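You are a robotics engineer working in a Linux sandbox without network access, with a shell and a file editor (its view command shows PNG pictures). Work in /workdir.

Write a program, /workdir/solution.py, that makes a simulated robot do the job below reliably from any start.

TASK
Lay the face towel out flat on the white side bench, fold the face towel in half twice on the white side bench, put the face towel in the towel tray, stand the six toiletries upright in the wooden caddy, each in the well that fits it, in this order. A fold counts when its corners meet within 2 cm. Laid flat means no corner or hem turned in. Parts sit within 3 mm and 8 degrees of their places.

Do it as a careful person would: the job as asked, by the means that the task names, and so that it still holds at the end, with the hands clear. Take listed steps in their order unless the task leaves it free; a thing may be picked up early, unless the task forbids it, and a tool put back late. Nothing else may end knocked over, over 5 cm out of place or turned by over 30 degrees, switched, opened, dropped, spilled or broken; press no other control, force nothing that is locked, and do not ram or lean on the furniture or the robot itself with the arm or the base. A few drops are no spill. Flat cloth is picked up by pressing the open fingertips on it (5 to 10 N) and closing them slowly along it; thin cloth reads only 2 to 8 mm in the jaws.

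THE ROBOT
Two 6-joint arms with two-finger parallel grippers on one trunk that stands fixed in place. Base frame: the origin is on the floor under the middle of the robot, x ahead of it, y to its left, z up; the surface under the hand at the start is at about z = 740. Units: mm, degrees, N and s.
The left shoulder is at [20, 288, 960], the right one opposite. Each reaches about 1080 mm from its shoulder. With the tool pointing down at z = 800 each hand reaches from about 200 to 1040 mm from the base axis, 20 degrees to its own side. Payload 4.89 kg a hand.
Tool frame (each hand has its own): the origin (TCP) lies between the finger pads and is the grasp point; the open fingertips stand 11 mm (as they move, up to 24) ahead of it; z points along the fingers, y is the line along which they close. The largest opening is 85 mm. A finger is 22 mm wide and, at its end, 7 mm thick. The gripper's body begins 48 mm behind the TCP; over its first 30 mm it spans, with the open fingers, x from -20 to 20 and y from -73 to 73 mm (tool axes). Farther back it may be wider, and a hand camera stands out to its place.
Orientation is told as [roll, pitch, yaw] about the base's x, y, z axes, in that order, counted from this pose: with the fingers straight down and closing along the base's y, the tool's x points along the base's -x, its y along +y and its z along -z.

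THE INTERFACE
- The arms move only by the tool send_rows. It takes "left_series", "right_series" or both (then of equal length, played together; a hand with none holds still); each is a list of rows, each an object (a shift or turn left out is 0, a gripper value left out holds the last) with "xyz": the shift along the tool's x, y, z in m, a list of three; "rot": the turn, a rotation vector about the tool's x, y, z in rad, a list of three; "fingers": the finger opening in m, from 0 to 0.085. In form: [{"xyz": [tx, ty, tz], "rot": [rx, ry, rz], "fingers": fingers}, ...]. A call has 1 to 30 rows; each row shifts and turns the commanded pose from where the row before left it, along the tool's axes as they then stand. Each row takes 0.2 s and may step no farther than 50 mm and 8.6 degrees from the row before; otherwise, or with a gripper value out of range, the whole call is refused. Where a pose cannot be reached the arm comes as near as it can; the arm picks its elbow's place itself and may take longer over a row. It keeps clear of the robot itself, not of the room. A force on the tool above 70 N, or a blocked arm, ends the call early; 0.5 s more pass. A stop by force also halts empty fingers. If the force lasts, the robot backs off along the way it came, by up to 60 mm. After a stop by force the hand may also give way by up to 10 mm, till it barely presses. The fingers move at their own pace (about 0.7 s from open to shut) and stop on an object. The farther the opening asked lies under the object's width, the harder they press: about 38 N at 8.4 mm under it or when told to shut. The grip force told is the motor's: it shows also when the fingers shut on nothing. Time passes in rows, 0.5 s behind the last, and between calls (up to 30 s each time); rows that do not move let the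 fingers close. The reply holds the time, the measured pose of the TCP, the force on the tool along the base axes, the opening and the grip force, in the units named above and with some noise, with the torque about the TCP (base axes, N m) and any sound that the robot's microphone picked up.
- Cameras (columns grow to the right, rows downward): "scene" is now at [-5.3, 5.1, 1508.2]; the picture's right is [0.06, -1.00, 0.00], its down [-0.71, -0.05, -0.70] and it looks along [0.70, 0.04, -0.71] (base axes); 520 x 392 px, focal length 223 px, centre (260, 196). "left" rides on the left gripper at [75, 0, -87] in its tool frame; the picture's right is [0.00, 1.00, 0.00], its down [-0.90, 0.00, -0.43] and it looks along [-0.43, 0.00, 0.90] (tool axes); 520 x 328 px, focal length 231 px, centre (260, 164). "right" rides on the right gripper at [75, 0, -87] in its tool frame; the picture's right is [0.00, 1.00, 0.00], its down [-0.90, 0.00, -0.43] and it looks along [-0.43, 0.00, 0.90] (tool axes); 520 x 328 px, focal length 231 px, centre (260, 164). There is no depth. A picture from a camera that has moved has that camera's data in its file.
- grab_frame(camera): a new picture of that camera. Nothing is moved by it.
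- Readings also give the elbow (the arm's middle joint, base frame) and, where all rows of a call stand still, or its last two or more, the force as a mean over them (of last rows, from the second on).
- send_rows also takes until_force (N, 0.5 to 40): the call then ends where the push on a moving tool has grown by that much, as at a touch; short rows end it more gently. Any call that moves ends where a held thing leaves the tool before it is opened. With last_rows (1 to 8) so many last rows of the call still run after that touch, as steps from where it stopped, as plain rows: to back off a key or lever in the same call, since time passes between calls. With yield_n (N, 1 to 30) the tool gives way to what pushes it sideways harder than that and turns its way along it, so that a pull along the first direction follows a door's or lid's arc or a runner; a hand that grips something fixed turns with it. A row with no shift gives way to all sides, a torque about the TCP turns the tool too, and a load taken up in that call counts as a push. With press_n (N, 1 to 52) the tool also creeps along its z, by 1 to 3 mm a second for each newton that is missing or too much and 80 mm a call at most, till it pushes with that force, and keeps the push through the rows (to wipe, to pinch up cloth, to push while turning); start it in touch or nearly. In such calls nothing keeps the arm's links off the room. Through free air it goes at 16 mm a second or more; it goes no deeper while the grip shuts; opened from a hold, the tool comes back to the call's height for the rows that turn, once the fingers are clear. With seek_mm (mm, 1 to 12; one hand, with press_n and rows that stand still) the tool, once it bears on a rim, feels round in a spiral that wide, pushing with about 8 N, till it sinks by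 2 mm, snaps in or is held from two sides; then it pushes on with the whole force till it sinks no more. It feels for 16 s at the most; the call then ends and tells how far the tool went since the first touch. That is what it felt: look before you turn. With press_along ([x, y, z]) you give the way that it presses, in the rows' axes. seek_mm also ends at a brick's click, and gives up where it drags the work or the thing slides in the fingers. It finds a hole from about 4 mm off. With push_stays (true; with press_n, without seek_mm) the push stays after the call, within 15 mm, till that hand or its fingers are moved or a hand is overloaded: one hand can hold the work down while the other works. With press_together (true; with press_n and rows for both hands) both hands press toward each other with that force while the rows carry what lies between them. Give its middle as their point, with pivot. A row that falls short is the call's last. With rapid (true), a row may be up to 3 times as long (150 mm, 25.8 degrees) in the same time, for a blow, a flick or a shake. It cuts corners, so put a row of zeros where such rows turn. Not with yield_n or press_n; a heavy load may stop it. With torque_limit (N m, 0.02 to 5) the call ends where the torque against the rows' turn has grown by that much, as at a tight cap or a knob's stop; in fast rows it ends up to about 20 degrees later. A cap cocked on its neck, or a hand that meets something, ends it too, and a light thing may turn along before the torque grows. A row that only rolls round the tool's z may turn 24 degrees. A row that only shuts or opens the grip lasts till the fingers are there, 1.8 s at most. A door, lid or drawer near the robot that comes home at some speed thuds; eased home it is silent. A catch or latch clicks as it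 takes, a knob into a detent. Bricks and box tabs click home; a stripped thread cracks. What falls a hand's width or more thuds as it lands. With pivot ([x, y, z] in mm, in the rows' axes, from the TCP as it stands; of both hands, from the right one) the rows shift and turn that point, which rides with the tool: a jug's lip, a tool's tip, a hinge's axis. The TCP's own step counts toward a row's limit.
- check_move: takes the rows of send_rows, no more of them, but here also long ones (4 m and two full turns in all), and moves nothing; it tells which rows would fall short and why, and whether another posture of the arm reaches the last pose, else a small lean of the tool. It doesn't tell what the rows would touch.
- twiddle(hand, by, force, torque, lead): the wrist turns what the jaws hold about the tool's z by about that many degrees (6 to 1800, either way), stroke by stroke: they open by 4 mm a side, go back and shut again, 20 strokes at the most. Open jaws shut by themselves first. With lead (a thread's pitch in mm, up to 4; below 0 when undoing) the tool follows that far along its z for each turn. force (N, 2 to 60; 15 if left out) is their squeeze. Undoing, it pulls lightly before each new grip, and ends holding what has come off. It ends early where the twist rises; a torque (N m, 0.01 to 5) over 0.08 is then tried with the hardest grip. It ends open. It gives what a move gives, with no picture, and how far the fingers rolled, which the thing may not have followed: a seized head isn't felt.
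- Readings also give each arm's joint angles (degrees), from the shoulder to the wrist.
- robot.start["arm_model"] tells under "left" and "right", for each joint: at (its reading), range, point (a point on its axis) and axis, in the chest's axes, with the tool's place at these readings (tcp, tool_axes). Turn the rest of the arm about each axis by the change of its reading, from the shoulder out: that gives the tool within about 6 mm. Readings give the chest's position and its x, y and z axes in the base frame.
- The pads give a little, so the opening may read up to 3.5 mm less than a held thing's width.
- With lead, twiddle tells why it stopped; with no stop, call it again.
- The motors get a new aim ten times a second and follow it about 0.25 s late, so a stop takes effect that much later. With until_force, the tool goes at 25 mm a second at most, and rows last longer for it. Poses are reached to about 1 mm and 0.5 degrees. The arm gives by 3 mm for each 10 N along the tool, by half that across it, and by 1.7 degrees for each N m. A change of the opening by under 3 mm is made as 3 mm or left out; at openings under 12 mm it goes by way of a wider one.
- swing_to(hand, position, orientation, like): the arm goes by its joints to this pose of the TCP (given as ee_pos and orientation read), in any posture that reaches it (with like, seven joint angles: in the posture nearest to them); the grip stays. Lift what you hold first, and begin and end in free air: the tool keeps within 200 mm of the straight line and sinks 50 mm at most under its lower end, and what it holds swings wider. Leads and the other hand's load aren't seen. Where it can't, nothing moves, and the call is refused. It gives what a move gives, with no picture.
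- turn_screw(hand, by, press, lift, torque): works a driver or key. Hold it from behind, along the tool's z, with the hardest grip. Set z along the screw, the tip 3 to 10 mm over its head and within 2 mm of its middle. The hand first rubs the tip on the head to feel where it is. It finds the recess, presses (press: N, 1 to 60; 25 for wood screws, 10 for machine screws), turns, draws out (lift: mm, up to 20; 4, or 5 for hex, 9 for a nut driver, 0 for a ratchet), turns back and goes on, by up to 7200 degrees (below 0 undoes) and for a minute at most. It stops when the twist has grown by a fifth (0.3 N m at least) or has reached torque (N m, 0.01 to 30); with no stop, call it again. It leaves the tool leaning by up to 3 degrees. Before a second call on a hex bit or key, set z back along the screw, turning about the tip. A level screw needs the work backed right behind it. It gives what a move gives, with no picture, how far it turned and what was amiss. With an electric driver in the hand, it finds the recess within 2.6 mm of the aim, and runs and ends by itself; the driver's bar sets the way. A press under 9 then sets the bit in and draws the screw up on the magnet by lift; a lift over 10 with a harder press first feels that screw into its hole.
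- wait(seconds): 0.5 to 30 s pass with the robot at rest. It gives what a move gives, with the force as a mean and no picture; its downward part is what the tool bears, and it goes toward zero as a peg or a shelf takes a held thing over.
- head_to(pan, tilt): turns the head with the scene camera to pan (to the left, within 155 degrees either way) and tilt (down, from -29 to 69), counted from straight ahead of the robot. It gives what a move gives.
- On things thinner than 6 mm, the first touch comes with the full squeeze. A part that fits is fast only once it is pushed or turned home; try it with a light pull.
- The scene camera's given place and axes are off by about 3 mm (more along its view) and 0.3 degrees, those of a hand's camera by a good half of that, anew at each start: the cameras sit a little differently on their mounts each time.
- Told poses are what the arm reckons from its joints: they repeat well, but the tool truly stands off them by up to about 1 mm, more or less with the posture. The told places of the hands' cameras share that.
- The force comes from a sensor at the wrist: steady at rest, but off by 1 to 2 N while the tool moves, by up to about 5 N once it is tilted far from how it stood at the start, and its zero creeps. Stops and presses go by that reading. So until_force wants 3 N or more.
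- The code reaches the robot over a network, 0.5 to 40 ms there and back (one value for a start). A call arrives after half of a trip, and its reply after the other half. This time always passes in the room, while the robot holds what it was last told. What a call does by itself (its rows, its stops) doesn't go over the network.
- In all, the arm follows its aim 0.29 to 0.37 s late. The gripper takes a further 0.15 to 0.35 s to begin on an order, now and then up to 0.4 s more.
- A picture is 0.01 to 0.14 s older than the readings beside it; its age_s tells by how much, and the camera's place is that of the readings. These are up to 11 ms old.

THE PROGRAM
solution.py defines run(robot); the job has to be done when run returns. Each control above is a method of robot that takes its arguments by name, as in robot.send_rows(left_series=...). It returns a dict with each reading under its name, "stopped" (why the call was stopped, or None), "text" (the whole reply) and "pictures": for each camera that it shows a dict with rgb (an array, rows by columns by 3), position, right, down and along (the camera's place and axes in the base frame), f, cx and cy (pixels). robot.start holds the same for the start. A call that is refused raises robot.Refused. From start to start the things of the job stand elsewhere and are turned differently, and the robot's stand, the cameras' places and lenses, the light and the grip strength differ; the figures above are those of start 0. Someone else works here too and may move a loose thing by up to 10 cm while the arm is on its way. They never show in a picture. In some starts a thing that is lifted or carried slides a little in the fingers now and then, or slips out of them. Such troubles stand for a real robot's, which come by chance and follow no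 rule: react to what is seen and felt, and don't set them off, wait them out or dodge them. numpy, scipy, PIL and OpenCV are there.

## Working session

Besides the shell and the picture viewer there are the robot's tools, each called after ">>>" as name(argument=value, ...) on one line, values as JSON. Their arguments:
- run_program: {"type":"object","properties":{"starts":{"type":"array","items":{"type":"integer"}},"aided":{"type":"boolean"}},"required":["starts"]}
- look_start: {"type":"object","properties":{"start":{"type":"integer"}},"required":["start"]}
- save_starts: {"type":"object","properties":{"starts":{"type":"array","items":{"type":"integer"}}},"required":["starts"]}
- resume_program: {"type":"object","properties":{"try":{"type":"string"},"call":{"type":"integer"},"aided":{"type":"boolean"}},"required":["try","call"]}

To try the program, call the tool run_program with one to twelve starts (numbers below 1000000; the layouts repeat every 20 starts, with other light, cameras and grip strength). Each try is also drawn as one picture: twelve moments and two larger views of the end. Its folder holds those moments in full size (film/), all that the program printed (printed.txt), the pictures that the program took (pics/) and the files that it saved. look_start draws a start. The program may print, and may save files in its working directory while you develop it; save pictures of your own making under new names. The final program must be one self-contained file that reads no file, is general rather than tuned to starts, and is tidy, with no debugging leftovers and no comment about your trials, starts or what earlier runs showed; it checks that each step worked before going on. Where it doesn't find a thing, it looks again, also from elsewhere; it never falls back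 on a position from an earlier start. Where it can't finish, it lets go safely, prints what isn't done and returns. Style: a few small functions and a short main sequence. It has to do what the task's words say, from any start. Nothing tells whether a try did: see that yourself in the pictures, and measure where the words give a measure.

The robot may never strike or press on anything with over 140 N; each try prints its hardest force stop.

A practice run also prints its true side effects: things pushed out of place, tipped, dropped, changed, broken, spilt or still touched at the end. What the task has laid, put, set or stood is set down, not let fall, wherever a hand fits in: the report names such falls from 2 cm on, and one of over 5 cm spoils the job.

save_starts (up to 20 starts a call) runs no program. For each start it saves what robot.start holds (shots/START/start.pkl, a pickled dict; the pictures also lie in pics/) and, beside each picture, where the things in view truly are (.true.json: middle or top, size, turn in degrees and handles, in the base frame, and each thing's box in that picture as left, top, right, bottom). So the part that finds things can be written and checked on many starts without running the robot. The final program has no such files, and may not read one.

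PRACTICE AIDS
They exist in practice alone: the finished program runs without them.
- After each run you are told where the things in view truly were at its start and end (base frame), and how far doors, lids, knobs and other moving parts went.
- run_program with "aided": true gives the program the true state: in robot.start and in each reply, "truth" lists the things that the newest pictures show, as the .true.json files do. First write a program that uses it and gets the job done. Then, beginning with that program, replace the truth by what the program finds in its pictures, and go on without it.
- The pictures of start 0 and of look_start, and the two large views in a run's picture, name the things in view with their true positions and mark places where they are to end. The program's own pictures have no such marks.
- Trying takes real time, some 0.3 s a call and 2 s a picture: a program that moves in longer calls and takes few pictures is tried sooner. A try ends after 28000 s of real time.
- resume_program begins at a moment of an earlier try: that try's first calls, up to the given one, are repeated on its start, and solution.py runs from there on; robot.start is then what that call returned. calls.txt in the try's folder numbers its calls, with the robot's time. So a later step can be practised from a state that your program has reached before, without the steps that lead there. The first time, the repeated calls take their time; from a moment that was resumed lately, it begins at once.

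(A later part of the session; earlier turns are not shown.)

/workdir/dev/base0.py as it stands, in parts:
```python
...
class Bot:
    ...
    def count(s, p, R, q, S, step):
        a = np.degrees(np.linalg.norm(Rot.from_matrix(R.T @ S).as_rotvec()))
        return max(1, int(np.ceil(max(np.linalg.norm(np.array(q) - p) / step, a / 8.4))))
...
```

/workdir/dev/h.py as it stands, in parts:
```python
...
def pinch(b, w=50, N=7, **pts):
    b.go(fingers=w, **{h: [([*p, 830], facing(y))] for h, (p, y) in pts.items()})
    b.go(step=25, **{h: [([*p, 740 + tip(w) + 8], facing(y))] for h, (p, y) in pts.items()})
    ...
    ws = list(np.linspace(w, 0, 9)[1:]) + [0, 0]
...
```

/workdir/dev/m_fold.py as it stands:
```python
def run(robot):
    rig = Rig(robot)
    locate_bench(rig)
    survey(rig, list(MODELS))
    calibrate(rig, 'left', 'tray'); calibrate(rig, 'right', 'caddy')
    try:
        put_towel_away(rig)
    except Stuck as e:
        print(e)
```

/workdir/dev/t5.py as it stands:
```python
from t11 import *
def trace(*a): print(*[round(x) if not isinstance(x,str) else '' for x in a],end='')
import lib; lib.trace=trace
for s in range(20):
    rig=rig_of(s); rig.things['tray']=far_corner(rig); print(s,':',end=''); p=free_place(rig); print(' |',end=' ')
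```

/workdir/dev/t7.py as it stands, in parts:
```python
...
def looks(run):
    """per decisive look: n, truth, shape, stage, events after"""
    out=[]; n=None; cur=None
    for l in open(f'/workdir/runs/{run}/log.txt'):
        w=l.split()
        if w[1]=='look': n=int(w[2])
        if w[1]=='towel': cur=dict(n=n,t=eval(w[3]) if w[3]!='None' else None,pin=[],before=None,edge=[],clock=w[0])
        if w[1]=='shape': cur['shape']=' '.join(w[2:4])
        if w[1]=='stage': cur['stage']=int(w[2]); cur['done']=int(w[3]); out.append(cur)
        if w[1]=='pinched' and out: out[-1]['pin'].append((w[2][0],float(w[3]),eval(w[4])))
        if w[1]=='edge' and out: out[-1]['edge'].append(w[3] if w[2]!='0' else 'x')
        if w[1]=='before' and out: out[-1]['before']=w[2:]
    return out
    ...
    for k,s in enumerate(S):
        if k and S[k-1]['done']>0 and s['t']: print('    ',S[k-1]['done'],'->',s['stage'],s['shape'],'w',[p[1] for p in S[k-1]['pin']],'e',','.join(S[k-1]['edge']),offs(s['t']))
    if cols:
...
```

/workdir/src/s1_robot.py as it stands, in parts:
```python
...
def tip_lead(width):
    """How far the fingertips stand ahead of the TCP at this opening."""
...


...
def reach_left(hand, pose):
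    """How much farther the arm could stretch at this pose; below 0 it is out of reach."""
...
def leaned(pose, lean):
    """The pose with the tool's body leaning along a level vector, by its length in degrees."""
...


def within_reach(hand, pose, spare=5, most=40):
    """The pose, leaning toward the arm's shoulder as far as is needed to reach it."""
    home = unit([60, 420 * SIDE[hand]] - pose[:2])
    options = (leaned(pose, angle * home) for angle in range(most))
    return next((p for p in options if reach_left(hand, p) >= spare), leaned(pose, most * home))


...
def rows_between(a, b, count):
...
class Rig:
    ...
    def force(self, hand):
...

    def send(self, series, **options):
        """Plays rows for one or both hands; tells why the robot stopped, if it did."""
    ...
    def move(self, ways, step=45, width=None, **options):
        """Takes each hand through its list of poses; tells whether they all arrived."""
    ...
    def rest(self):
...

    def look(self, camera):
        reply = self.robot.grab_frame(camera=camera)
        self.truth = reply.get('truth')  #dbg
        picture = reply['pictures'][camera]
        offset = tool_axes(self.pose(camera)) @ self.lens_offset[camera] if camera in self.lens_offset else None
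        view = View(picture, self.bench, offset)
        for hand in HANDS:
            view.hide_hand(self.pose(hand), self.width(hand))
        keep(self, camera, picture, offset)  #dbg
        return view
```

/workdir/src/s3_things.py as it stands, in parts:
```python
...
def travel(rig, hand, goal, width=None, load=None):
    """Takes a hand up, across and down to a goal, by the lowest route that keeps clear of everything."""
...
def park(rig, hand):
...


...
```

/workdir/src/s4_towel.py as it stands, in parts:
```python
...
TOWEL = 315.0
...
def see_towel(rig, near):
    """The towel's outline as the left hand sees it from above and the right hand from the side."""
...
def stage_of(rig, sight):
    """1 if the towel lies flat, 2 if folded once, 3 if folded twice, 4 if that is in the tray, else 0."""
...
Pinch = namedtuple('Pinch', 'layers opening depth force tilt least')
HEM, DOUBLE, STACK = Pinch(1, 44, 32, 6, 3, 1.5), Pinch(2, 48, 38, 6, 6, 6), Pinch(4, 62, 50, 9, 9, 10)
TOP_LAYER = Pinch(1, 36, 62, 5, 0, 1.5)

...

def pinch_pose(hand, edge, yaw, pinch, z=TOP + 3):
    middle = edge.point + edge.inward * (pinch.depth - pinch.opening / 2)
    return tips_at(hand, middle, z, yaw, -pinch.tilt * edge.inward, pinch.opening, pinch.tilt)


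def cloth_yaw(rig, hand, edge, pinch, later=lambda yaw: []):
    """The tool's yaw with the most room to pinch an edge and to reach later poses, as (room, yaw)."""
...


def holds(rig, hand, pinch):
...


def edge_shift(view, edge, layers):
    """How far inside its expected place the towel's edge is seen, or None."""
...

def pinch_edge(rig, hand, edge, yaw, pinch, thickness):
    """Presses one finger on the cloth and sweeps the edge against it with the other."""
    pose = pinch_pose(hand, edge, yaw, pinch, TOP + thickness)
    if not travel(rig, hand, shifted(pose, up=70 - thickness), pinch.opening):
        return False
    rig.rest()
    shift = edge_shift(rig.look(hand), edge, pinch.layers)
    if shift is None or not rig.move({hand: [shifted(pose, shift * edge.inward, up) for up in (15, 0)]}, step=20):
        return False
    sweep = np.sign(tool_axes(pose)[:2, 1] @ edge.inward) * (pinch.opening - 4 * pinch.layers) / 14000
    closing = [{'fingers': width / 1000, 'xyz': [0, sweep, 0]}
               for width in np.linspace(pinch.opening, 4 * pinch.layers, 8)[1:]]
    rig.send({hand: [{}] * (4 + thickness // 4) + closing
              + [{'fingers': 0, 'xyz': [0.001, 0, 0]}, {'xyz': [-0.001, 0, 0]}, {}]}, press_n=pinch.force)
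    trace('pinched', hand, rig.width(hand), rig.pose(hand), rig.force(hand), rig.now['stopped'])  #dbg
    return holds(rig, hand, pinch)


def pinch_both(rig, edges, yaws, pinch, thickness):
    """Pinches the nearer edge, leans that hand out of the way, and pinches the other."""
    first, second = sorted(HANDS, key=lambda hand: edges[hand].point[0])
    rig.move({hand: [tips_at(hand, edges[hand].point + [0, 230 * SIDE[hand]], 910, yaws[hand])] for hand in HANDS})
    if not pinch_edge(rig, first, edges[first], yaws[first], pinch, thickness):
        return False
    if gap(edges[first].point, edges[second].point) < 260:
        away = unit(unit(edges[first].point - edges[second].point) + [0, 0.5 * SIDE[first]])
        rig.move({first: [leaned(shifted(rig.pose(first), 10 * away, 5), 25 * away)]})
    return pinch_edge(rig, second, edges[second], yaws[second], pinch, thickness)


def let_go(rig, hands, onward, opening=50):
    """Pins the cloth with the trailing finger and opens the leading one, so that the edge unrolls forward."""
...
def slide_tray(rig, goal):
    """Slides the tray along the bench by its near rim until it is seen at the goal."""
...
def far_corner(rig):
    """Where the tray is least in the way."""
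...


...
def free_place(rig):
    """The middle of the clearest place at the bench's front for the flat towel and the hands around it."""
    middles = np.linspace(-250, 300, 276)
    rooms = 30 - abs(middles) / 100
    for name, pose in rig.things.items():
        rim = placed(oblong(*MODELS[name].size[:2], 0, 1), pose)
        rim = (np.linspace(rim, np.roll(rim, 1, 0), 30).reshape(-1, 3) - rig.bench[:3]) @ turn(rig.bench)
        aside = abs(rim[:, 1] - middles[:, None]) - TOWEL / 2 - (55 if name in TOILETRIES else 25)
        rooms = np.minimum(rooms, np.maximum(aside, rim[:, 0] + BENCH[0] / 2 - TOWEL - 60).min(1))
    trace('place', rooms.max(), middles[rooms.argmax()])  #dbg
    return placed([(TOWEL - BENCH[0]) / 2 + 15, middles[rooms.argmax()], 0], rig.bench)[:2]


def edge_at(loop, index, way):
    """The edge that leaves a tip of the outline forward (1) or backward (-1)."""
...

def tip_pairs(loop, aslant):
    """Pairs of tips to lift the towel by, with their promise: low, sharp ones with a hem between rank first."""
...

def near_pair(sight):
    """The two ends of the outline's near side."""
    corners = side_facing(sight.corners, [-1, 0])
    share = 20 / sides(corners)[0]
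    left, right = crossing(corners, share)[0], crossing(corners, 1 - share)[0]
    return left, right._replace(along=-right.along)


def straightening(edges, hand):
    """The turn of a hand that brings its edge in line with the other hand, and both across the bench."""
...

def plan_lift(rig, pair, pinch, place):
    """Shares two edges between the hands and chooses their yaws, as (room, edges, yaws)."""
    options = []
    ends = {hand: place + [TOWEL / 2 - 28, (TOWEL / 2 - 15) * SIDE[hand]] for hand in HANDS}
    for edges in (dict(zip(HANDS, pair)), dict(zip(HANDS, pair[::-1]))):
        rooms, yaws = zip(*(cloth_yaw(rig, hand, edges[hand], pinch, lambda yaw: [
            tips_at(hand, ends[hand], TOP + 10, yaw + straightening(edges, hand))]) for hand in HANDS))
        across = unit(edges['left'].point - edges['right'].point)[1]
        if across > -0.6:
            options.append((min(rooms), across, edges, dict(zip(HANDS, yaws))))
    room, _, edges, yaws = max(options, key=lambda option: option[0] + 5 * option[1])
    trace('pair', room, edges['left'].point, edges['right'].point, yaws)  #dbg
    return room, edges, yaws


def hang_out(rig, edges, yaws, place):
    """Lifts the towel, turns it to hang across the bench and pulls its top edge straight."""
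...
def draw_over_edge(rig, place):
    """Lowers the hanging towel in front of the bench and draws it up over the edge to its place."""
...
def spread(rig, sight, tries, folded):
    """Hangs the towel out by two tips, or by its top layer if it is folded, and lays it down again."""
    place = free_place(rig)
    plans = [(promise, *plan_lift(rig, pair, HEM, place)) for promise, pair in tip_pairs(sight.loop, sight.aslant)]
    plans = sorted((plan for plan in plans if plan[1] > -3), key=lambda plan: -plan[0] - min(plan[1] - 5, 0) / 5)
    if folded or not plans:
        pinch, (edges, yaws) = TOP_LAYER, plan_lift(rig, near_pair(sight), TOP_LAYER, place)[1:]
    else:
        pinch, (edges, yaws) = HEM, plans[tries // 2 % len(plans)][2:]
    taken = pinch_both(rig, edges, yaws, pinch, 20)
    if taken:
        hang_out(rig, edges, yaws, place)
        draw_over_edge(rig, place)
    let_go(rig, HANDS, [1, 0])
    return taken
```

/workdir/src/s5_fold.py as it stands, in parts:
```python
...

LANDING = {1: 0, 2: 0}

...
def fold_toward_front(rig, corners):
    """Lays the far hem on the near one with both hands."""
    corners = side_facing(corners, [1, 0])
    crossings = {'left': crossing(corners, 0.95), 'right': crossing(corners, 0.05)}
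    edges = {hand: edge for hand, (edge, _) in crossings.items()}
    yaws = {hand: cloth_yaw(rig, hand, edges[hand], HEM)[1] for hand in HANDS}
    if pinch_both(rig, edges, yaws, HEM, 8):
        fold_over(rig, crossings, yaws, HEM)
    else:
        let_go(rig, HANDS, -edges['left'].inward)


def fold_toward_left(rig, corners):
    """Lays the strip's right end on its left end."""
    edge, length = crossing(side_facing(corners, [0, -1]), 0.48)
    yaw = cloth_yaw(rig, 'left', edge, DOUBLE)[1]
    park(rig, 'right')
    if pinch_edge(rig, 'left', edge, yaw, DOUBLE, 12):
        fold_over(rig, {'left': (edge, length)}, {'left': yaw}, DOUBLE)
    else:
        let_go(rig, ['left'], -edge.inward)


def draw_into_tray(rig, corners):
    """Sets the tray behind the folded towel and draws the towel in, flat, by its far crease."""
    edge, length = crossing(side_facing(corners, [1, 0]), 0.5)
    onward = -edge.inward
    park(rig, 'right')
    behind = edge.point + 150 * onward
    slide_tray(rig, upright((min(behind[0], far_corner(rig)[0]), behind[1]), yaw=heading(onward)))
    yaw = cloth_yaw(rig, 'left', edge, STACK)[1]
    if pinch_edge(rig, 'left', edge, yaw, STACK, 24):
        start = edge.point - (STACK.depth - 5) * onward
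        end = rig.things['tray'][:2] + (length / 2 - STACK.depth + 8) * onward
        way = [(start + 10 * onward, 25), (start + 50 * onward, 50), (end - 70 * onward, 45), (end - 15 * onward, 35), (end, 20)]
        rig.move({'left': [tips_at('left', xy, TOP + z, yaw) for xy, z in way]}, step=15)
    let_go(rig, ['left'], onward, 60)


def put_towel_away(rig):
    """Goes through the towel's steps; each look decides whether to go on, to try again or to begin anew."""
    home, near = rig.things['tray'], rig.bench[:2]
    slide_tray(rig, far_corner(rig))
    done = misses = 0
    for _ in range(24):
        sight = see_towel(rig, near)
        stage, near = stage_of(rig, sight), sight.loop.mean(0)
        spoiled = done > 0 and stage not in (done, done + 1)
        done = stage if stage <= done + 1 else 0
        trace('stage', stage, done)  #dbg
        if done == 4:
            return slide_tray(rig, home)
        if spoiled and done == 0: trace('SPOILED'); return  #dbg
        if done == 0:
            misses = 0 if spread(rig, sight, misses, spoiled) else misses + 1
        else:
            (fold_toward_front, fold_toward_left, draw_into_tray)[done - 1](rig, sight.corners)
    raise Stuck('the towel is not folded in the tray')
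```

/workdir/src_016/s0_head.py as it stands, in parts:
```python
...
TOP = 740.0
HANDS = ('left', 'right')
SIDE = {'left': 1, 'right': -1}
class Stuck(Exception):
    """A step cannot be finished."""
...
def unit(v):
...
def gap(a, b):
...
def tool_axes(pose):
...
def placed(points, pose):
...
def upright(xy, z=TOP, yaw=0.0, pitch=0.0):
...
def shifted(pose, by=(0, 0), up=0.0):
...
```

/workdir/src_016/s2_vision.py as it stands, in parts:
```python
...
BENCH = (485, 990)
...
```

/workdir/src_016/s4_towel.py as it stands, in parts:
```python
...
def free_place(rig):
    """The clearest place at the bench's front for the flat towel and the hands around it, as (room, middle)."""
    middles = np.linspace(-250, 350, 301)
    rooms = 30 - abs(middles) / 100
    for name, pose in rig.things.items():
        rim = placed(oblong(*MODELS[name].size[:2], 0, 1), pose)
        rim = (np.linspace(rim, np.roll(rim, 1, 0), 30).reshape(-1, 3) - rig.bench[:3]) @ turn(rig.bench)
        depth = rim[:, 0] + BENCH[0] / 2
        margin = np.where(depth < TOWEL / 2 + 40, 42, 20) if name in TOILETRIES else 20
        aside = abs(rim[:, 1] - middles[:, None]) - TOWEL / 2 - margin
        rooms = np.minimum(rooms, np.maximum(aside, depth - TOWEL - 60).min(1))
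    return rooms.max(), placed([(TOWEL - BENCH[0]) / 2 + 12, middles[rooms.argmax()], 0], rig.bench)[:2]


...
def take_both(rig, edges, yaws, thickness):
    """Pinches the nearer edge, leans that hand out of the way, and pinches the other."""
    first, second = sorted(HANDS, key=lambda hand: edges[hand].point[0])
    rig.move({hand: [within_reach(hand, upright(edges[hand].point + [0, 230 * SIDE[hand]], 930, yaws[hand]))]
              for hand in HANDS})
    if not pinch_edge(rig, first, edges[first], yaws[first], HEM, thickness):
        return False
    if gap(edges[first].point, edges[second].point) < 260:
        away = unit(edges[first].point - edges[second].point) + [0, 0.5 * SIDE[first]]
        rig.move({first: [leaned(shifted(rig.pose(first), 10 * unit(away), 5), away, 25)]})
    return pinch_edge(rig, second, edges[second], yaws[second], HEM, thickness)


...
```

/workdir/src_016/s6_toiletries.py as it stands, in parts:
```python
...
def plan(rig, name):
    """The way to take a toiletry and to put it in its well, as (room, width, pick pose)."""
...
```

```bash
cd /workdir && cat > dev/ed.py <<'E'
def sub(p, *pairs):
    p='/workdir/src/'+p; s=open(p).read()
    for a,b in pairs:
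        assert s.count(a)==1,(p,a,s.count(a)); s=s.replace(a,b)
    open(p,'w').write(s)
def redef(p, name, text):
    """replace a top-level def"""
    import re
    p='/workdir/src/'+p; s=open(p).read()
    m=re.search(r'^def %s\(.*?(?=^\S|\Z)'%name, s, re.S|re.M) if False else None
    a=s.index('def %s('%name); m=re.search(r'\n\n\n(?=\S)|\n*\Z', s[a:]); b=a+m.start()
    s=s[:a]+text.strip('\n')+s[b:] if text.strip() else s[:a]+s[b:].lstrip('\n')
    open(p,'w').write(s)
E
cd dev && python3 - <<'E'
from ed import *
redef('s1_robot.py','within_reach','''
def within_reach(hand, pose, spare=5, lean=None):
    """The pose, leaning as far as is needed to reach it: toward the shoulder, or by a share of a given lean."""
    lean = 40 * unit([60, 420 * SIDE[hand]] - pose[:2]) if lean is None else lean
    options = (leaned(pose, share * lean) for share in np.linspace(0, 1, 30))
    return next((p for p in options if reach_left(hand, p) >= spare), leaned(pose, lean))
''')
redef('s1_robot.py','tips_at','''
def tips_at(hand, xy, z, yaw, lean=(0, 0), width=0, extra=None):
    """The pose that has the middle between the fingertips at this place."""
    pose = within_reach(hand, leaned(upright(xy, z, yaw), lean), lean=extra)
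    pose[:3] -= tool_axes(pose)[:, 2] * tip_lead(width)
    return pose
''')
redef('s4_towel.py','pinch_pose','''
def pinch_pose(hand, edge, yaw, pinch, z=TOP + 3, width=None):
    """The pose with the inner fingertip on the cloth at z, tilted so that the outer one comes down to the bench."""
    width = width or pinch.opening
    tilt = min(np.arcsin(2.5 * pinch.layers / (width + 7)), np.radians(pinch.tilt))
    middle = edge.point + edge.inward * (pinch.depth - width / 2 * np.cos(tilt))
    homeward = edge.along * np.sign(edge.along @ ([60, 420 * SIDE[hand]] - middle))
    return tips_at(hand, middle, z - width / 2 * np.sin(tilt), yaw, -np.degrees(tilt) * edge.inward, width,
                   10 * homeward + 2.5 * edge.inward)
''')
redef('s4_towel.py','pinch_edge','''
def pinch_edge(rig, hand, edge, yaw, pinch, thickness):
    """Presses one finger on the cloth and sweeps the edge against it with the other."""
    if not travel(rig, hand, pinch_pose(hand, edge, yaw, pinch, TOP + 70), pinch.opening):
        return False
    rig.rest()
    shift = edge_shift(rig.look(hand), edge, pinch.layers)
    if shift is None:
        return False
    edge = edge._replace(point=edge.point + shift * edge.inward)
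    widths = np.linspace(pinch.opening, 4 * pinch.layers, 9)
    poses = [pinch_pose(hand, edge, yaw, pinch, TOP + thickness, width) for width in widths]
    if not rig.move({hand: [shifted(poses[0], up=15), poses[0]]}, step=20):
        return False
    closing = [{**rows_between(a, b, 1)[0], 'fingers': width / 1000} for a, b, width in zip(poses, poses[1:], widths[1:])]
    rig.send({hand: [{}] * (4 + thickness // 4) + closing
              + [{'fingers': 0, 'xyz': [0.001, 0, 0]}, {'xyz': [-0.001, 0, 0]}, {}]}, press_n=pinch.force)
    trace('pinched', hand, rig.width(hand), rig.pose(hand), rig.force(hand), rig.now['stopped'])  #dbg
    return holds(rig, hand, pinch)
''')
sub('s4_towel.py',("Pinch(2, 48, 38, 6, 6, 6), Pinch(4, 62, 50, 9, 9, 10)","Pinch(2, 60, 50, 6, 20, 5), Pinch(4, 72, 60, 9, 27, 9)"),
("""    trace('place', rooms.max()""","""    for hand in HANDS:
        far = [placed([TOWEL - BENCH[0] / 2, middle + TOWEL / 2 * SIDE[hand], 0], rig.bench) for middle in middles]
        rooms = np.minimum(rooms, [reach_left(hand, upright(xy, TOP + 30)) + 10 for xy in far])
    trace('place', rooms.max()"""),
("(TOWEL - BENCH[0]) / 2 + 15,","(TOWEL - BENCH[0]) / 2 + 12,"),
("HEM)[1:]" if 0 else "if pinch_both(rig, edges, yaws, pinch, 20)" if 0 else "pinch_both(rig, edges, yaws, pinch, 20)","pinch_both(rig, edges, yaws, pinch, 21)"))
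sub('s5_fold.py',("LANDING = {1: 0, 2: 0}","LANDING = {1: -11, 2: -6}"),("pinch_both(rig, edges, yaws, HEM, 8)","pinch_both(rig, edges, yaws, HEM, 9)"),("DOUBLE, 12)","DOUBLE, 15)"),("STACK, 24)","STACK, 28)"),
("""        if done == 4:
            return slide_tray(rig, home)
        if spoiled and done == 0: trace('SPOILED'); return  #dbg
""","""        if CYCLE(rig, done, spoiled): done, spoiled = 0, True  #dbg
        if done == 4:
            return slide_tray(rig, home)
"""),("for _ in range(24):","for _ in range(40):"))
sub('s4_towel.py',("""    place = free_place(rig)
    plans""","""    if gap(rig.things['tray'], far_corner(rig)) > 15:
        slide_tray(rig, far_corner(rig))
    place = free_place(rig)
    plans"""))
E
python3 t5.py
```

```text
0 : 2 96 | 1 : 10 88 | 2 : 30 40 | 3 : 29 62 | 4 : 8 90 | 5 : 23 52 | 6 : 30 10 | 7 : 29 56 | 8 : 25 48 | 9 : 30 48 | 10 : 23 74 | 11 : 12 86 | 12 : 30 32 | 13 : 30 44 | 14 : 29 64 | 15 : 29 56 | 16 : 29 56 | 17 : 17 64 | 18 : 24 74 | 19 : 29 60 | 
```

```bash
cd /workdir/dev && python3 - <<'E'
from ed import *
redef('s4_towel.py','near_pair','')
redef('s4_towel.py','plan_lift','''
def plan_lift(rig, pair, place):
    """Shares two edges between the hands and chooses their yaws, as (room, edges, yaws)."""
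    options = []
    ends = {hand: place + [TOWEL / 2 - 28, (TOWEL / 2 - 15) * SIDE[hand]] for hand in HANDS}
    for edges in (dict(zip(HANDS, pair)), dict(zip(HANDS, pair[::-1]))):
        rooms, yaws = zip(*(cloth_yaw(rig, hand, edges[hand], HEM, lambda yaw: [
            tips_at(hand, ends[hand], TOP + 10, yaw + straightening(edges, hand))]) for hand in HANDS))
        across = unit(edges['left'].point - edges['right'].point)[1]
        if across > -0.6:
            options.append((min(rooms), across, edges, dict(zip(HANDS, yaws))))
    room, _, edges, yaws = max(options, key=lambda option: option[0] + 5 * option[1])
    trace('pair', room, edges['left'].point, edges['right'].point, yaws)  #dbg
    return room, edges, yaws
''')
redef('s4_towel.py','spread','''
def spread(rig, sight, misses):
    """Hangs the towel out by two of its tips and lays it down again; tells whether it got hold of them."""
    if gap(rig.things['tray'], far_corner(rig)) > 15:
        slide_tray(rig, far_corner(rig))
    place = free_place(rig)
    plans = [(promise, *plan_lift(rig, pair, place)) for promise, pair in tip_pairs(sight.loop, sight.aslant)]
    plans = sorted((plan for plan in plans if plan[1] > -3), key=lambda plan: -plan[0] - min(plan[1] - 5, 0) / 5)
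    if not plans:
        return False
    edges, yaws = plans[misses // 2 % len(plans)][2:]
    taken = pinch_both(rig, edges, yaws, 21)
    if taken:
        hang_out(rig, edges, yaws, place)
        draw_over_edge(rig, place)
    let_go(rig, HANDS, [1, 0])
    return taken


def shake_out(rig, sight):
    """Lifts the towel by a corner of its top layer, so that its folds fall open, and lays it along the front."""
    edge = edge_at(sight.loop, int(np.argmax(sight.loop @ [-1, 0.7])), 1)
    yaw = cloth_yaw(rig, 'left', edge, TOP_LAYER)[1]
    park(rig, 'right')
    taken = pinch_edge(rig, 'left', edge, yaw, TOP_LAYER, 28)
    if taken:
        front = placed([100 - BENCH[0] / 2, 0, 0], rig.bench)[:2]
        way = [(edge.point, 900), (front + [0, 20], 1170), (front + [0, 70], 960), (front + [0, 270], TOP + 15)]
        rig.move({'left': [tips_at('left', xy, z, yaw) for xy, z in way]}, step=35)
    let_go(rig, ['left'], -edge.inward)
    return taken
''')
sub('s4_towel.py',("def pinch_both(rig, edges, yaws, pinch, thickness)","def pinch_both(rig, edges, yaws, thickness)"),("yaws[first], pinch, thickness","yaws[first], HEM, thickness"),("yaws[second], pinch, thickness","yaws[second], HEM, thickness"),("Pinch(1, 36, 62, 5, 0, 1.5)","Pinch(1, 32, 50, 5, 0, 1.5)"))
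sub('s5_fold.py',("yaws, HEM, 9)","yaws, 9)"))
redef('s5_fold.py','put_towel_away','''
def put_towel_away(rig):
    """Goes through the towel's steps; each look decides whether to go on, to try again or to begin anew."""
    home, near = rig.things['tray'], rig.bench[:2]
    slide_tray(rig, far_corner(rig))
    done = rounds = misses = 0
    spoiled = False
    for _ in range(40):
        sight = see_towel(rig, near)
        stage, near = stage_of(rig, sight), sight.loop.mean(0)
        spoiled = stage > done + 1 or stage == 0 and (spoiled or done > 0 or rounds > 5)
        done = 0 if spoiled else stage
        trace('stage', stage, done)  #dbg
        if CYCLE(rig, done, spoiled): done, spoiled = 0, True  #dbg
        if done == 4:
            return slide_tray(rig, home)
        if done:
            (fold_toward_front, fold_toward_left, draw_into_tray)[done - 1](rig, sight.corners)
        elif spoiled:
            spoiled, rounds = not shake_out(rig, sight), 0
        else:
            misses, rounds = 0 if spread(rig, sight, misses) else misses + 1, rounds + 1
    raise Stuck('the towel is not folded in the tray')
''')
E
cat >> m_fold.py <<'E'
_C = [0]
def CYCLE(rig, done, spoiled):
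    global DOUBLE, STACK
    if rig.now['clock'] > 620 and done in (0, 4): raise Stuck('enough')
    if done == 1:
        _C[0] += 1
        k = (_C[0] + int(rig.robot.start['left_ee_pos'][0])) % 2
        DOUBLE, STACK = ((Pinch(2, 60, 50, 6, 20, 5), Pinch(4, 72, 60, 9, 27, 9)), (Pinch(2, 48, 38, 6, 20, 5), Pinch(4, 62, 50, 9, 27, 9)))[k]
        trace('variant', k)
    return done == 4
E
sed -i "s/        if w\[1\]=='before' and out/        if w[1]=='variant': var=w[2]\n        if w[1]=='stage': cur['var']=var\n&/; s/out=\[\]; n=None; cur=None/out=[]; n=None; cur=None; var=''/; s/print('    ',S\[k-1\]\['done'\]/print('  ',s['var'],S[k-1]['done']/; s/S\[k-1\]\['done'\]>0 and/0<S[k-1]['done']<4 and/" t7.py; ./build.sh m_fold.py
```

```text
1299 solution.py
```

>>> run_program(starts=[2,5,7,10,11,17], aided=true)

```text
start 2: the program ran to its end; ended at 695 s after 447 calls; force stops 0; side effects: none; picture: runs/019_start2/film.png
truly, at the start (base frame, mm): face towel middle [673.0, 178.0, 763.0], its own corners [[779.0, 213.0, 745.0], [672.0, 140.0, 742.0], [728.0, 100.0, 743.0], [589.0, 313.0, 743.0]], 25% lying open; white side bench top [748.0, 140.0, 740.0], turned 90.0 degrees; towel tray top [778.0, 455.0, 744.0], turned -93.0 degrees; wooden caddy middle [822.0, -114.0, 751.0], turned -1.0 degrees; toner bottle middle [638.0, -86.0, 782.0], turned 65.0 degrees; face oil bottle middle [556.0, -306.0, 777.0], turned 68.0 degrees; mask brush middle [609.0, -277.0, 779.0], turned -56.0 degrees; mask jar middle [659.0, -193.0, 758.0], turned -21.0 degrees; wrapped face soap middle [884.0, -232.0, 759.0], turned -162.0 degrees; balm stick middle [538.0, -173.0, 767.0], turned 66.0 degrees; pink pyjama shorts middle [621.0, -466.0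, 781.0], its own corners (two of the hem, then the upper outer ends) [[577.0, -451.0, 745.0], [585.0, -562.0, 746.0], [698.0, -566.0, 745.0], [720.0, -437.0, 747.0]], the middle of its top edge [649.0, -532.0, 745.0], 17% lying open; towel tray middle [778.0, 455.0, 751.0], turned -93.0 degrees; washing basket middle [625.0, -486.0, 780.0], turned -90.0 degrees
truly, at the end (base frame, mm): face towel middle [811.0, 264.0, 757.0], its own corners [[737.0, 336.0, 762.0], [728.0, 332.0, 756.0], [721.0, 326.0, 748.0], [730.0, 322.0, 774.0]], 27% lying open; white side bench top [748.0, 140.0, 740.0], turned 90.0 degrees; towel tray top [817.0, 263.0, 744.0], turned -86.0 degrees; wooden caddy middle [822.0, -114.0, 751.0], turned -1.0 degrees; toner bottle middle [638.0, -86.0, 782.0], turned 65.0 degrees; face oil bottle middle [556.0, -306.0, 777.0], turned 68.0 degrees; mask brush middle [609.0, -277.0, 779.0], turned -56.0 degrees; mask jar middle [659.0, -193.0, 758.0], turned -21.0 degrees; wrapped face soap middle [884.0, -232.0, 759.0], turned -162.0 degrees; balm stick middle [538.0, -173.0, 767.0], turned 66.0 degrees; light switch rocker middle [986.0, 450.0, 1143.0], turned to 7.0 degrees (shut -7.0, open 7.0); towel tray middle [817.0, 263.0, 751.0], turned -86.0 degrees
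truly, parts that move: light switch rocker turns from -7 (shut) to 7 (open) degrees: 7 at the start, 7 to 7 on the way, 7 at the end; door lever turns from 0 (shut) to 40 (open) degrees: -0 at the start, -0 to -0 on the way, -0 at the end
enough

start 5: the program ran to its end; ended at 653 s after 397 calls; force stops 0; side effects: none; picture: runs/019_start5/film.png
truly, at the start (base frame, mm): face towel middle [722.0, 146.0, 764.0], its own corners [[765.0, 256.0, 743.0], [738.0, 124.0, 742.0], [797.0, 161.0, 753.0], [582.0, 192.0, 743.0]], 23% lying open; white side bench top [797.0, 90.0, 740.0], turned 90.0 degrees; towel tray top [852.0, 427.0, 744.0], turned -95.0 degrees; wooden caddy middle [861.0, -177.0, 751.0], turned 47.0 degrees; toner bottle middle [629.0, -190.0, 782.0], turned 90.0 degrees; face oil bottle middle [668.0, -247.0, 777.0], turned -163.0 degrees; mask brush middle [893.0, -328.0, 779.0], turned 154.0 degrees; mask jar middle [729.0, -344.0, 758.0], turned 43.0 degrees; wrapped face soap middle [604.0, -323.0, 759.0], turned 164.0 degrees; balm stick middle [618.0, -380.0, 767.0], turned 48.0 degrees; pink pyjama shorts middle [671.0, -516.0, 781.0], its own corners (two of the hem, then the upper outer ends) [[627.0, -501.0, 745.0], [635.0, -612.0, 746.0], [748.0, -616.0, 745.0], [770.0, -487.0, 747.0]], the middle of its top edge [699.0, -582.0, 745.0], 17% lying open; washing basket middle [675.0, -536.0, 780.0], turned -90.0 degrees
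truly, at the end (base frame, mm): face towel middle [647.0, 178.0, 750.0], its own corners [[636.0, 207.0, 746.0], [637.0, 379.0, 745.0], [629.0, 224.0, 743.0], [700.0, -5.0, 744.0]], 57% lying open; white side bench top [797.0, 90.0, 740.0], turned 90.0 degrees; towel tray top [915.0, 480.0, 744.0], turned -90.0 degrees; wooden caddy middle [861.0, -177.0, 751.0], turned 47.0 degrees; toner bottle middle [629.0, -190.0, 782.0], turned 90.0 degrees; face oil bottle middle [668.0, -247.0, 777.0], turned -163.0 degrees; mask brush middle [893.0, -328.0, 779.0], turned 154.0 degrees; mask jar middle [729.0, -344.0, 758.0], turned 43.0 degrees; wrapped face soap middle [604.0, -323.0, 759.0], turned 164.0 degrees; balm stick middle [618.0, -380.0, 767.0], turned 48.0 degrees; light switch rocker middle [1036.0, 400.0, 1143.0], turned to 7.0 degrees (shut -7.0, open 7.0)
truly, parts that move: light switch rocker turns from -7 (shut) to 7 (open) degrees: 7 at the start, 7 to 7 on the way, 7 at the end; door lever turns from 0 (shut) to 40 (open) degrees: -0 at the start, -0 to -0 on the way, -0 at the end
enough

start 7: the program ran to its end; ended at 637 s after 383 calls; force stops 0; side effects: none; picture: runs/019_start7/film.png
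truly, at the start (base frame, mm): face towel middle [678.0, -12.0, 766.0], its own corners [[757.0, 77.0, 743.0], [684.0, -37.0, 743.0], [747.0, -10.0, 773.0], [566.0, 74.0, 743.0]], 25% lying open; white side bench top [698.0, -60.0, 740.0], turned 90.0 degrees; towel tray top [670.0, 278.0, 744.0], turned -78.0 degrees; wooden caddy middle [762.0, -312.0, 751.0], turned 165.0 degrees; toner bottle middle [579.0, -326.0, 782.0], turned -68.0 degrees; face oil bottle middle [499.0, -507.0, 777.0], turned -144.0 degrees; mask brush middle [832.0, -506.0, 779.0], turned -12.0 degrees; mask jar middle [582.0, -499.0, 758.0], turned -124.0 degrees; wrapped face soap middle [492.0, -271.0, 759.0], turned 135.0 degrees; balm stick middle [572.0, -396.0, 767.0], turned 121.0 degrees; pink pyjama shorts middle [571.0, -666.0, 781.0], its own corners (two of the hem, then the upper outer ends) [[527.0, -651.0, 745.0], [535.0, -762.0, 746.0], [648.0, -766.0, 745.0], [671.0, -637.0, 747.0]], the middle of its top edge [600.0, -732.0, 745.0], 17% lying open; washing basket middle [575.0, -686.0, 780.0], turned -90.0 degrees; towel tray middle [670.0, 278.0, 751.0], turned -78.0 degrees; light switch rocker middle [935.0, 250.0, 1143.0], turned to 7.0 degrees (shut -7.0, open 7.0)
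truly, at the end (base frame, mm): face towel middle [656.0, 60.0, 748.0], its own corners [[657.0, 31.0, 743.0], [780.0, -107.0, 748.0], [481.0, -27.0, 743.0], [525.0, 200.0, 743.0]], 65% lying open; white side bench top [698.0, -60.0, 740.0], turned 90.0 degrees; towel tray top [811.0, 339.0, 744.0], turned -90.0 degrees; wooden caddy middle [762.0, -312.0, 751.0], turned 165.0 degrees; toner bottle middle [579.0, -326.0, 782.0], turned -68.0 degrees; face oil bottle middle [499.0, -507.0, 777.0], turned -144.0 degrees; mask brush middle [832.0, -506.0, 779.0], turned -12.0 degrees; mask jar middle [582.0, -499.0, 758.0], turned -124.0 degrees; wrapped face soap middle [492.0, -271.0, 759.0], turned 135.0 degrees; balm stick middle [572.0, -396.0, 767.0], turned 121.0 degrees; light switch rocker middle [935.0, 250.0, 1143.0], turned to 7.0 degrees (shut -7.0, open 7.0)
truly, parts that move: light switch rocker turns from -7 (shut) to 7 (open) degrees: 7 at the start, 7 to 7 on the way, 7 at the end; door lever turns from 0 (shut) to 40 (open) degrees: -0 at the start, -0 to -0 on the way, -0 at the end
enough

start 10: the program ran to its end; ended at 664 s after 409 calls; force stops 0; side effects: none; picture: runs/019_start10/film.png
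truly, at the start (base frame, mm): face towel middle [755.0, -46.0, 762.0], its own corners [[835.0, 39.0, 744.0], [767.0, -82.0, 743.0], [831.0, -65.0, 751.0], [647.0, 58.0, 743.0]], 24% lying open; white side bench top [848.0, -60.0, 740.0], turned 90.0 degrees; towel tray top [842.0, 270.0, 744.0], turned -88.0 degrees; wooden caddy middle [968.0, -467.0, 751.0], turned 4.0 degrees; toner bottle middle [734.0, -399.0, 782.0], turned -139.0 degrees; face oil bottle middle [786.0, -501.0, 777.0], turned -141.0 degrees; mask brush middle [792.0, -250.0, 779.0], turned 4.0 degrees; mask jar middle [998.0, -251.0, 758.0], turned -150.0 degrees; wrapped face soap middle [650.0, -478.0, 759.0], turned 25.0 degrees; balm stick middle [721.0, -255.0, 767.0], turned 110.0 degrees; pink pyjama shorts middle [721.0, -666.0, 781.0], its own corners (two of the hem, then the upper outer ends) [[677.0, -651.0, 745.0], [685.0, -762.0, 746.0], [798.0, -766.0, 745.0], [821.0, -637.0, 747.0]], the middle of its top edge [750.0, -732.0, 745.0], 17% lying open; washing basket middle [725.0, -686.0, 780.0], turned -90.0 degrees; towel tray middle [842.0, 270.0, 751.0], turned -88.0 degrees
truly, at the end (base frame, mm): face towel middle [926.0, 92.0, 757.0], its own corners [[868.0, 158.0, 770.0], [856.0, 182.0, 751.0], [872.0, 180.0, 753.0], [865.0, 180.0, 761.0]], 27% lying open; white side bench top [848.0, -60.0, 740.0], turned 90.0 degrees; towel tray top [928.0, 89.0, 744.0], turned -90.0 degrees; wooden caddy middle [968.0, -467.0, 751.0], turned 4.0 degrees; toner bottle middle [734.0, -399.0, 782.0], turned -139.0 degrees; face oil bottle middle [786.0, -501.0, 777.0], turned -141.0 degrees; mask brush middle [792.0, -250.0, 779.0], turned 4.0 degrees; mask jar middle [998.0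, -251.0, 758.0], turned -150.0 degrees; wrapped face soap middle [650.0, -478.0, 759.0], turned 25.0 degrees; balm stick middle [721.0, -255.0, 767.0], turned 110.0 degrees; light switch rocker middle [1085.0, 250.0, 1143.0], turned to 7.0 degrees (shut -7.0, open 7.0); towel tray middle [928.0, 89.0, 751.0], turned -90.0 degrees
truly, parts that move: light switch rocker turns from -7 (shut) to 7 (open) degrees: 7 at the start, 7 to 7 on the way, 7 at the end; door lever turns from 0 (shut) to 40 (open) degrees: -0 at the start, -0 to -0 on the way, -0 at the end
enough

start 11: the program ran to its end; ended at 633 s after 389 calls; force stops 0; side effects: none; picture: runs/019_start11/film.png
truly, at the start (base frame, mm): face towel middle [734.0, 58.0, 762.0], its own corners [[822.0, 133.0, 745.0], [743.0, 24.0, 744.0], [796.0, 15.0, 752.0], [632.0, 171.0, 743.0]], 24% lying open; white side bench top [748.0, -10.0, 740.0], turned 90.0 degrees; towel tray top [727.0, 327.0, 744.0], turned -80.0 degrees; wooden caddy middle [870.0, -234.0, 751.0], turned -125.0 degrees; toner bottle middle [601.0, -328.0, 782.0], turned -152.0 degrees; face oil bottle middle [555.0, -250.0, 777.0], turned 180.0 degrees; mask brush middle [650.0, -476.0, 779.0], turned -81.0 degrees; mask jar middle [764.0, -440.0, 758.0], turned -153.0 degrees; wrapped face soap middle [713.0, -275.0, 759.0], turned 115.0 degrees; balm stick middle [704.0, -214.0, 767.0], turned 77.0 degrees; towel tray middle [727.0, 327.0, 751.0], turned -80.0 degrees; pink pyjama shorts middle [621.0, -616.0, 781.0], its own corners (two of the hem, then the upper outer ends) [[577.0, -601.0, 745.0], [585.0, -712.0, 746.0], [698.0, -716.0, 745.0], [721.0, -587.0, 747.0]], the middle of its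 top edge [650.0, -682.0, 745.0], 17% lying open; washing basket middle [625.0, -636.0, 780.0], turned -90.0 degrees
truly, at the end (base frame, mm): face towel middle [591.0, 83.0, 756.0], its own corners [[550.0, 95.0, 743.0], [662.0, -40.0, 764.0], [588.0, 73.0, 743.0], [574.0, 277.0, 743.0]], 38% lying open; white side bench top [748.0, -10.0, 740.0], turned 90.0 degrees; towel tray top [845.0, 162.0, 744.0], turned -93.0 degrees; wooden caddy middle [870.0, -234.0, 751.0], turned -125.0 degrees; toner bottle middle [601.0, -328.0, 782.0], turned -152.0 degrees; face oil bottle middle [555.0, -250.0, 777.0], turned 180.0 degrees; mask brush middle [650.0, -476.0, 779.0], turned -81.0 degrees; mask jar middle [764.0, -440.0, 758.0], turned -153.0 degrees; wrapped face soap middle [713.0, -275.0, 759.0], turned 115.0 degrees; balm stick middle [704.0, -214.0, 767.0], turned 77.0 degrees; light switch rocker middle [985.0, 300.0, 1143.0], turned to 7.0 degrees (shut -7.0, open 7.0)
truly, parts that move: door lever turns from 0 (shut) to 40 (open) degrees: -0 at the start, -0 to -0 on the way, -0 at the end; light switch rocker turns from -7 (shut) to 7 (open) degrees: 7 at the start, 7 to 7 on the way, 7 at the end
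enough

start 17: the program ran to its end; ended at 673 s after 407 calls; force stops 0; side effects: none; picture: runs/019_start17/film.png
truly, at the start (base frame, mm): face towel middle [743.0, 132.0, 764.0], its own corners [[825.0, 162.0, 745.0], [747.0, 110.0, 743.0], [808.0, 108.0, 769.0], [649.0, 248.0, 744.0]], 22% lying open; white side bench top [797.0, 90.0, 740.0], turned 90.0 degrees; towel tray top [814.0, 394.0, 744.0], turned -64.0 degrees; wooden caddy middle [903.0, -137.0, 751.0], turned -150.0 degrees; toner bottle middle [677.0, -150.0, 782.0], turned -148.0 degrees; face oil bottle middle [659.0, -361.0, 777.0], turned 102.0 degrees; mask brush middle [598.0, -128.0, 779.0], turned 133.0 degrees; mask jar middle [724.0, -230.0, 758.0], turned -33.0 degrees; wrapped face soap middle [610.0, -227.0, 759.0], turned -50.0 degrees; balm stick middle [856.0, -289.0, 767.0], turned 136.0 degrees; towel tray middle [814.0, 394.0, 751.0], turned -64.0 degrees; pink pyjama shorts middle [671.0, -516.0, 781.0], its own corners (two of the hem, then the upper outer ends) [[627.0, -501.0, 745.0], [635.0, -612.0, 746.0], [748.0, -616.0, 745.0], [770.0, -487.0, 747.0]], the middle of its top edge [699.0, -582.0, 745.0], 17% lying open; washing basket middle [675.0, -536.0, 780.0], turned -90.0 degrees
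truly, at the end (base frame, mm): face towel middle [795.0, 108.0, 749.0], its own corners [[896.0, 278.0, 762.0], [878.0, -24.0, 756.0], [872.0, -43.0, 743.0], [672.0, 96.0, 756.0]], 52% lying open; white side bench top [797.0, 90.0, 740.0], turned 90.0 degrees; towel tray top [910.0, 483.0, 744.0], turned -90.0 degrees; wooden caddy middle [903.0, -137.0, 751.0], turned -150.0 degrees; toner bottle middle [677.0, -150.0, 782.0], turned -148.0 degrees; face oil bottle middle [659.0, -361.0, 777.0], turned 102.0 degrees; mask brush middle [598.0, -128.0, 779.0], turned 133.0 degrees; mask jar middle [724.0, -230.0, 758.0], turned -33.0 degrees; wrapped face soap middle [610.0, -227.0, 759.0], turned -50.0 degrees; balm stick middle [856.0, -289.0, 767.0], turned 136.0 degrees; light switch rocker middle [1036.0, 400.0, 1143.0], turned to 7.0 degrees (shut -7.0, open 7.0)
truly, parts that move: light switch rocker turns from -7 (shut) to 7 (open) degrees: 7 at the start, 7 to 7 on the way, 7 at the end; door lever turns from 0 (shut) to 40 (open) degrees: -0 at the start, -0 to -0 on the way, -0 at the end
enough
```

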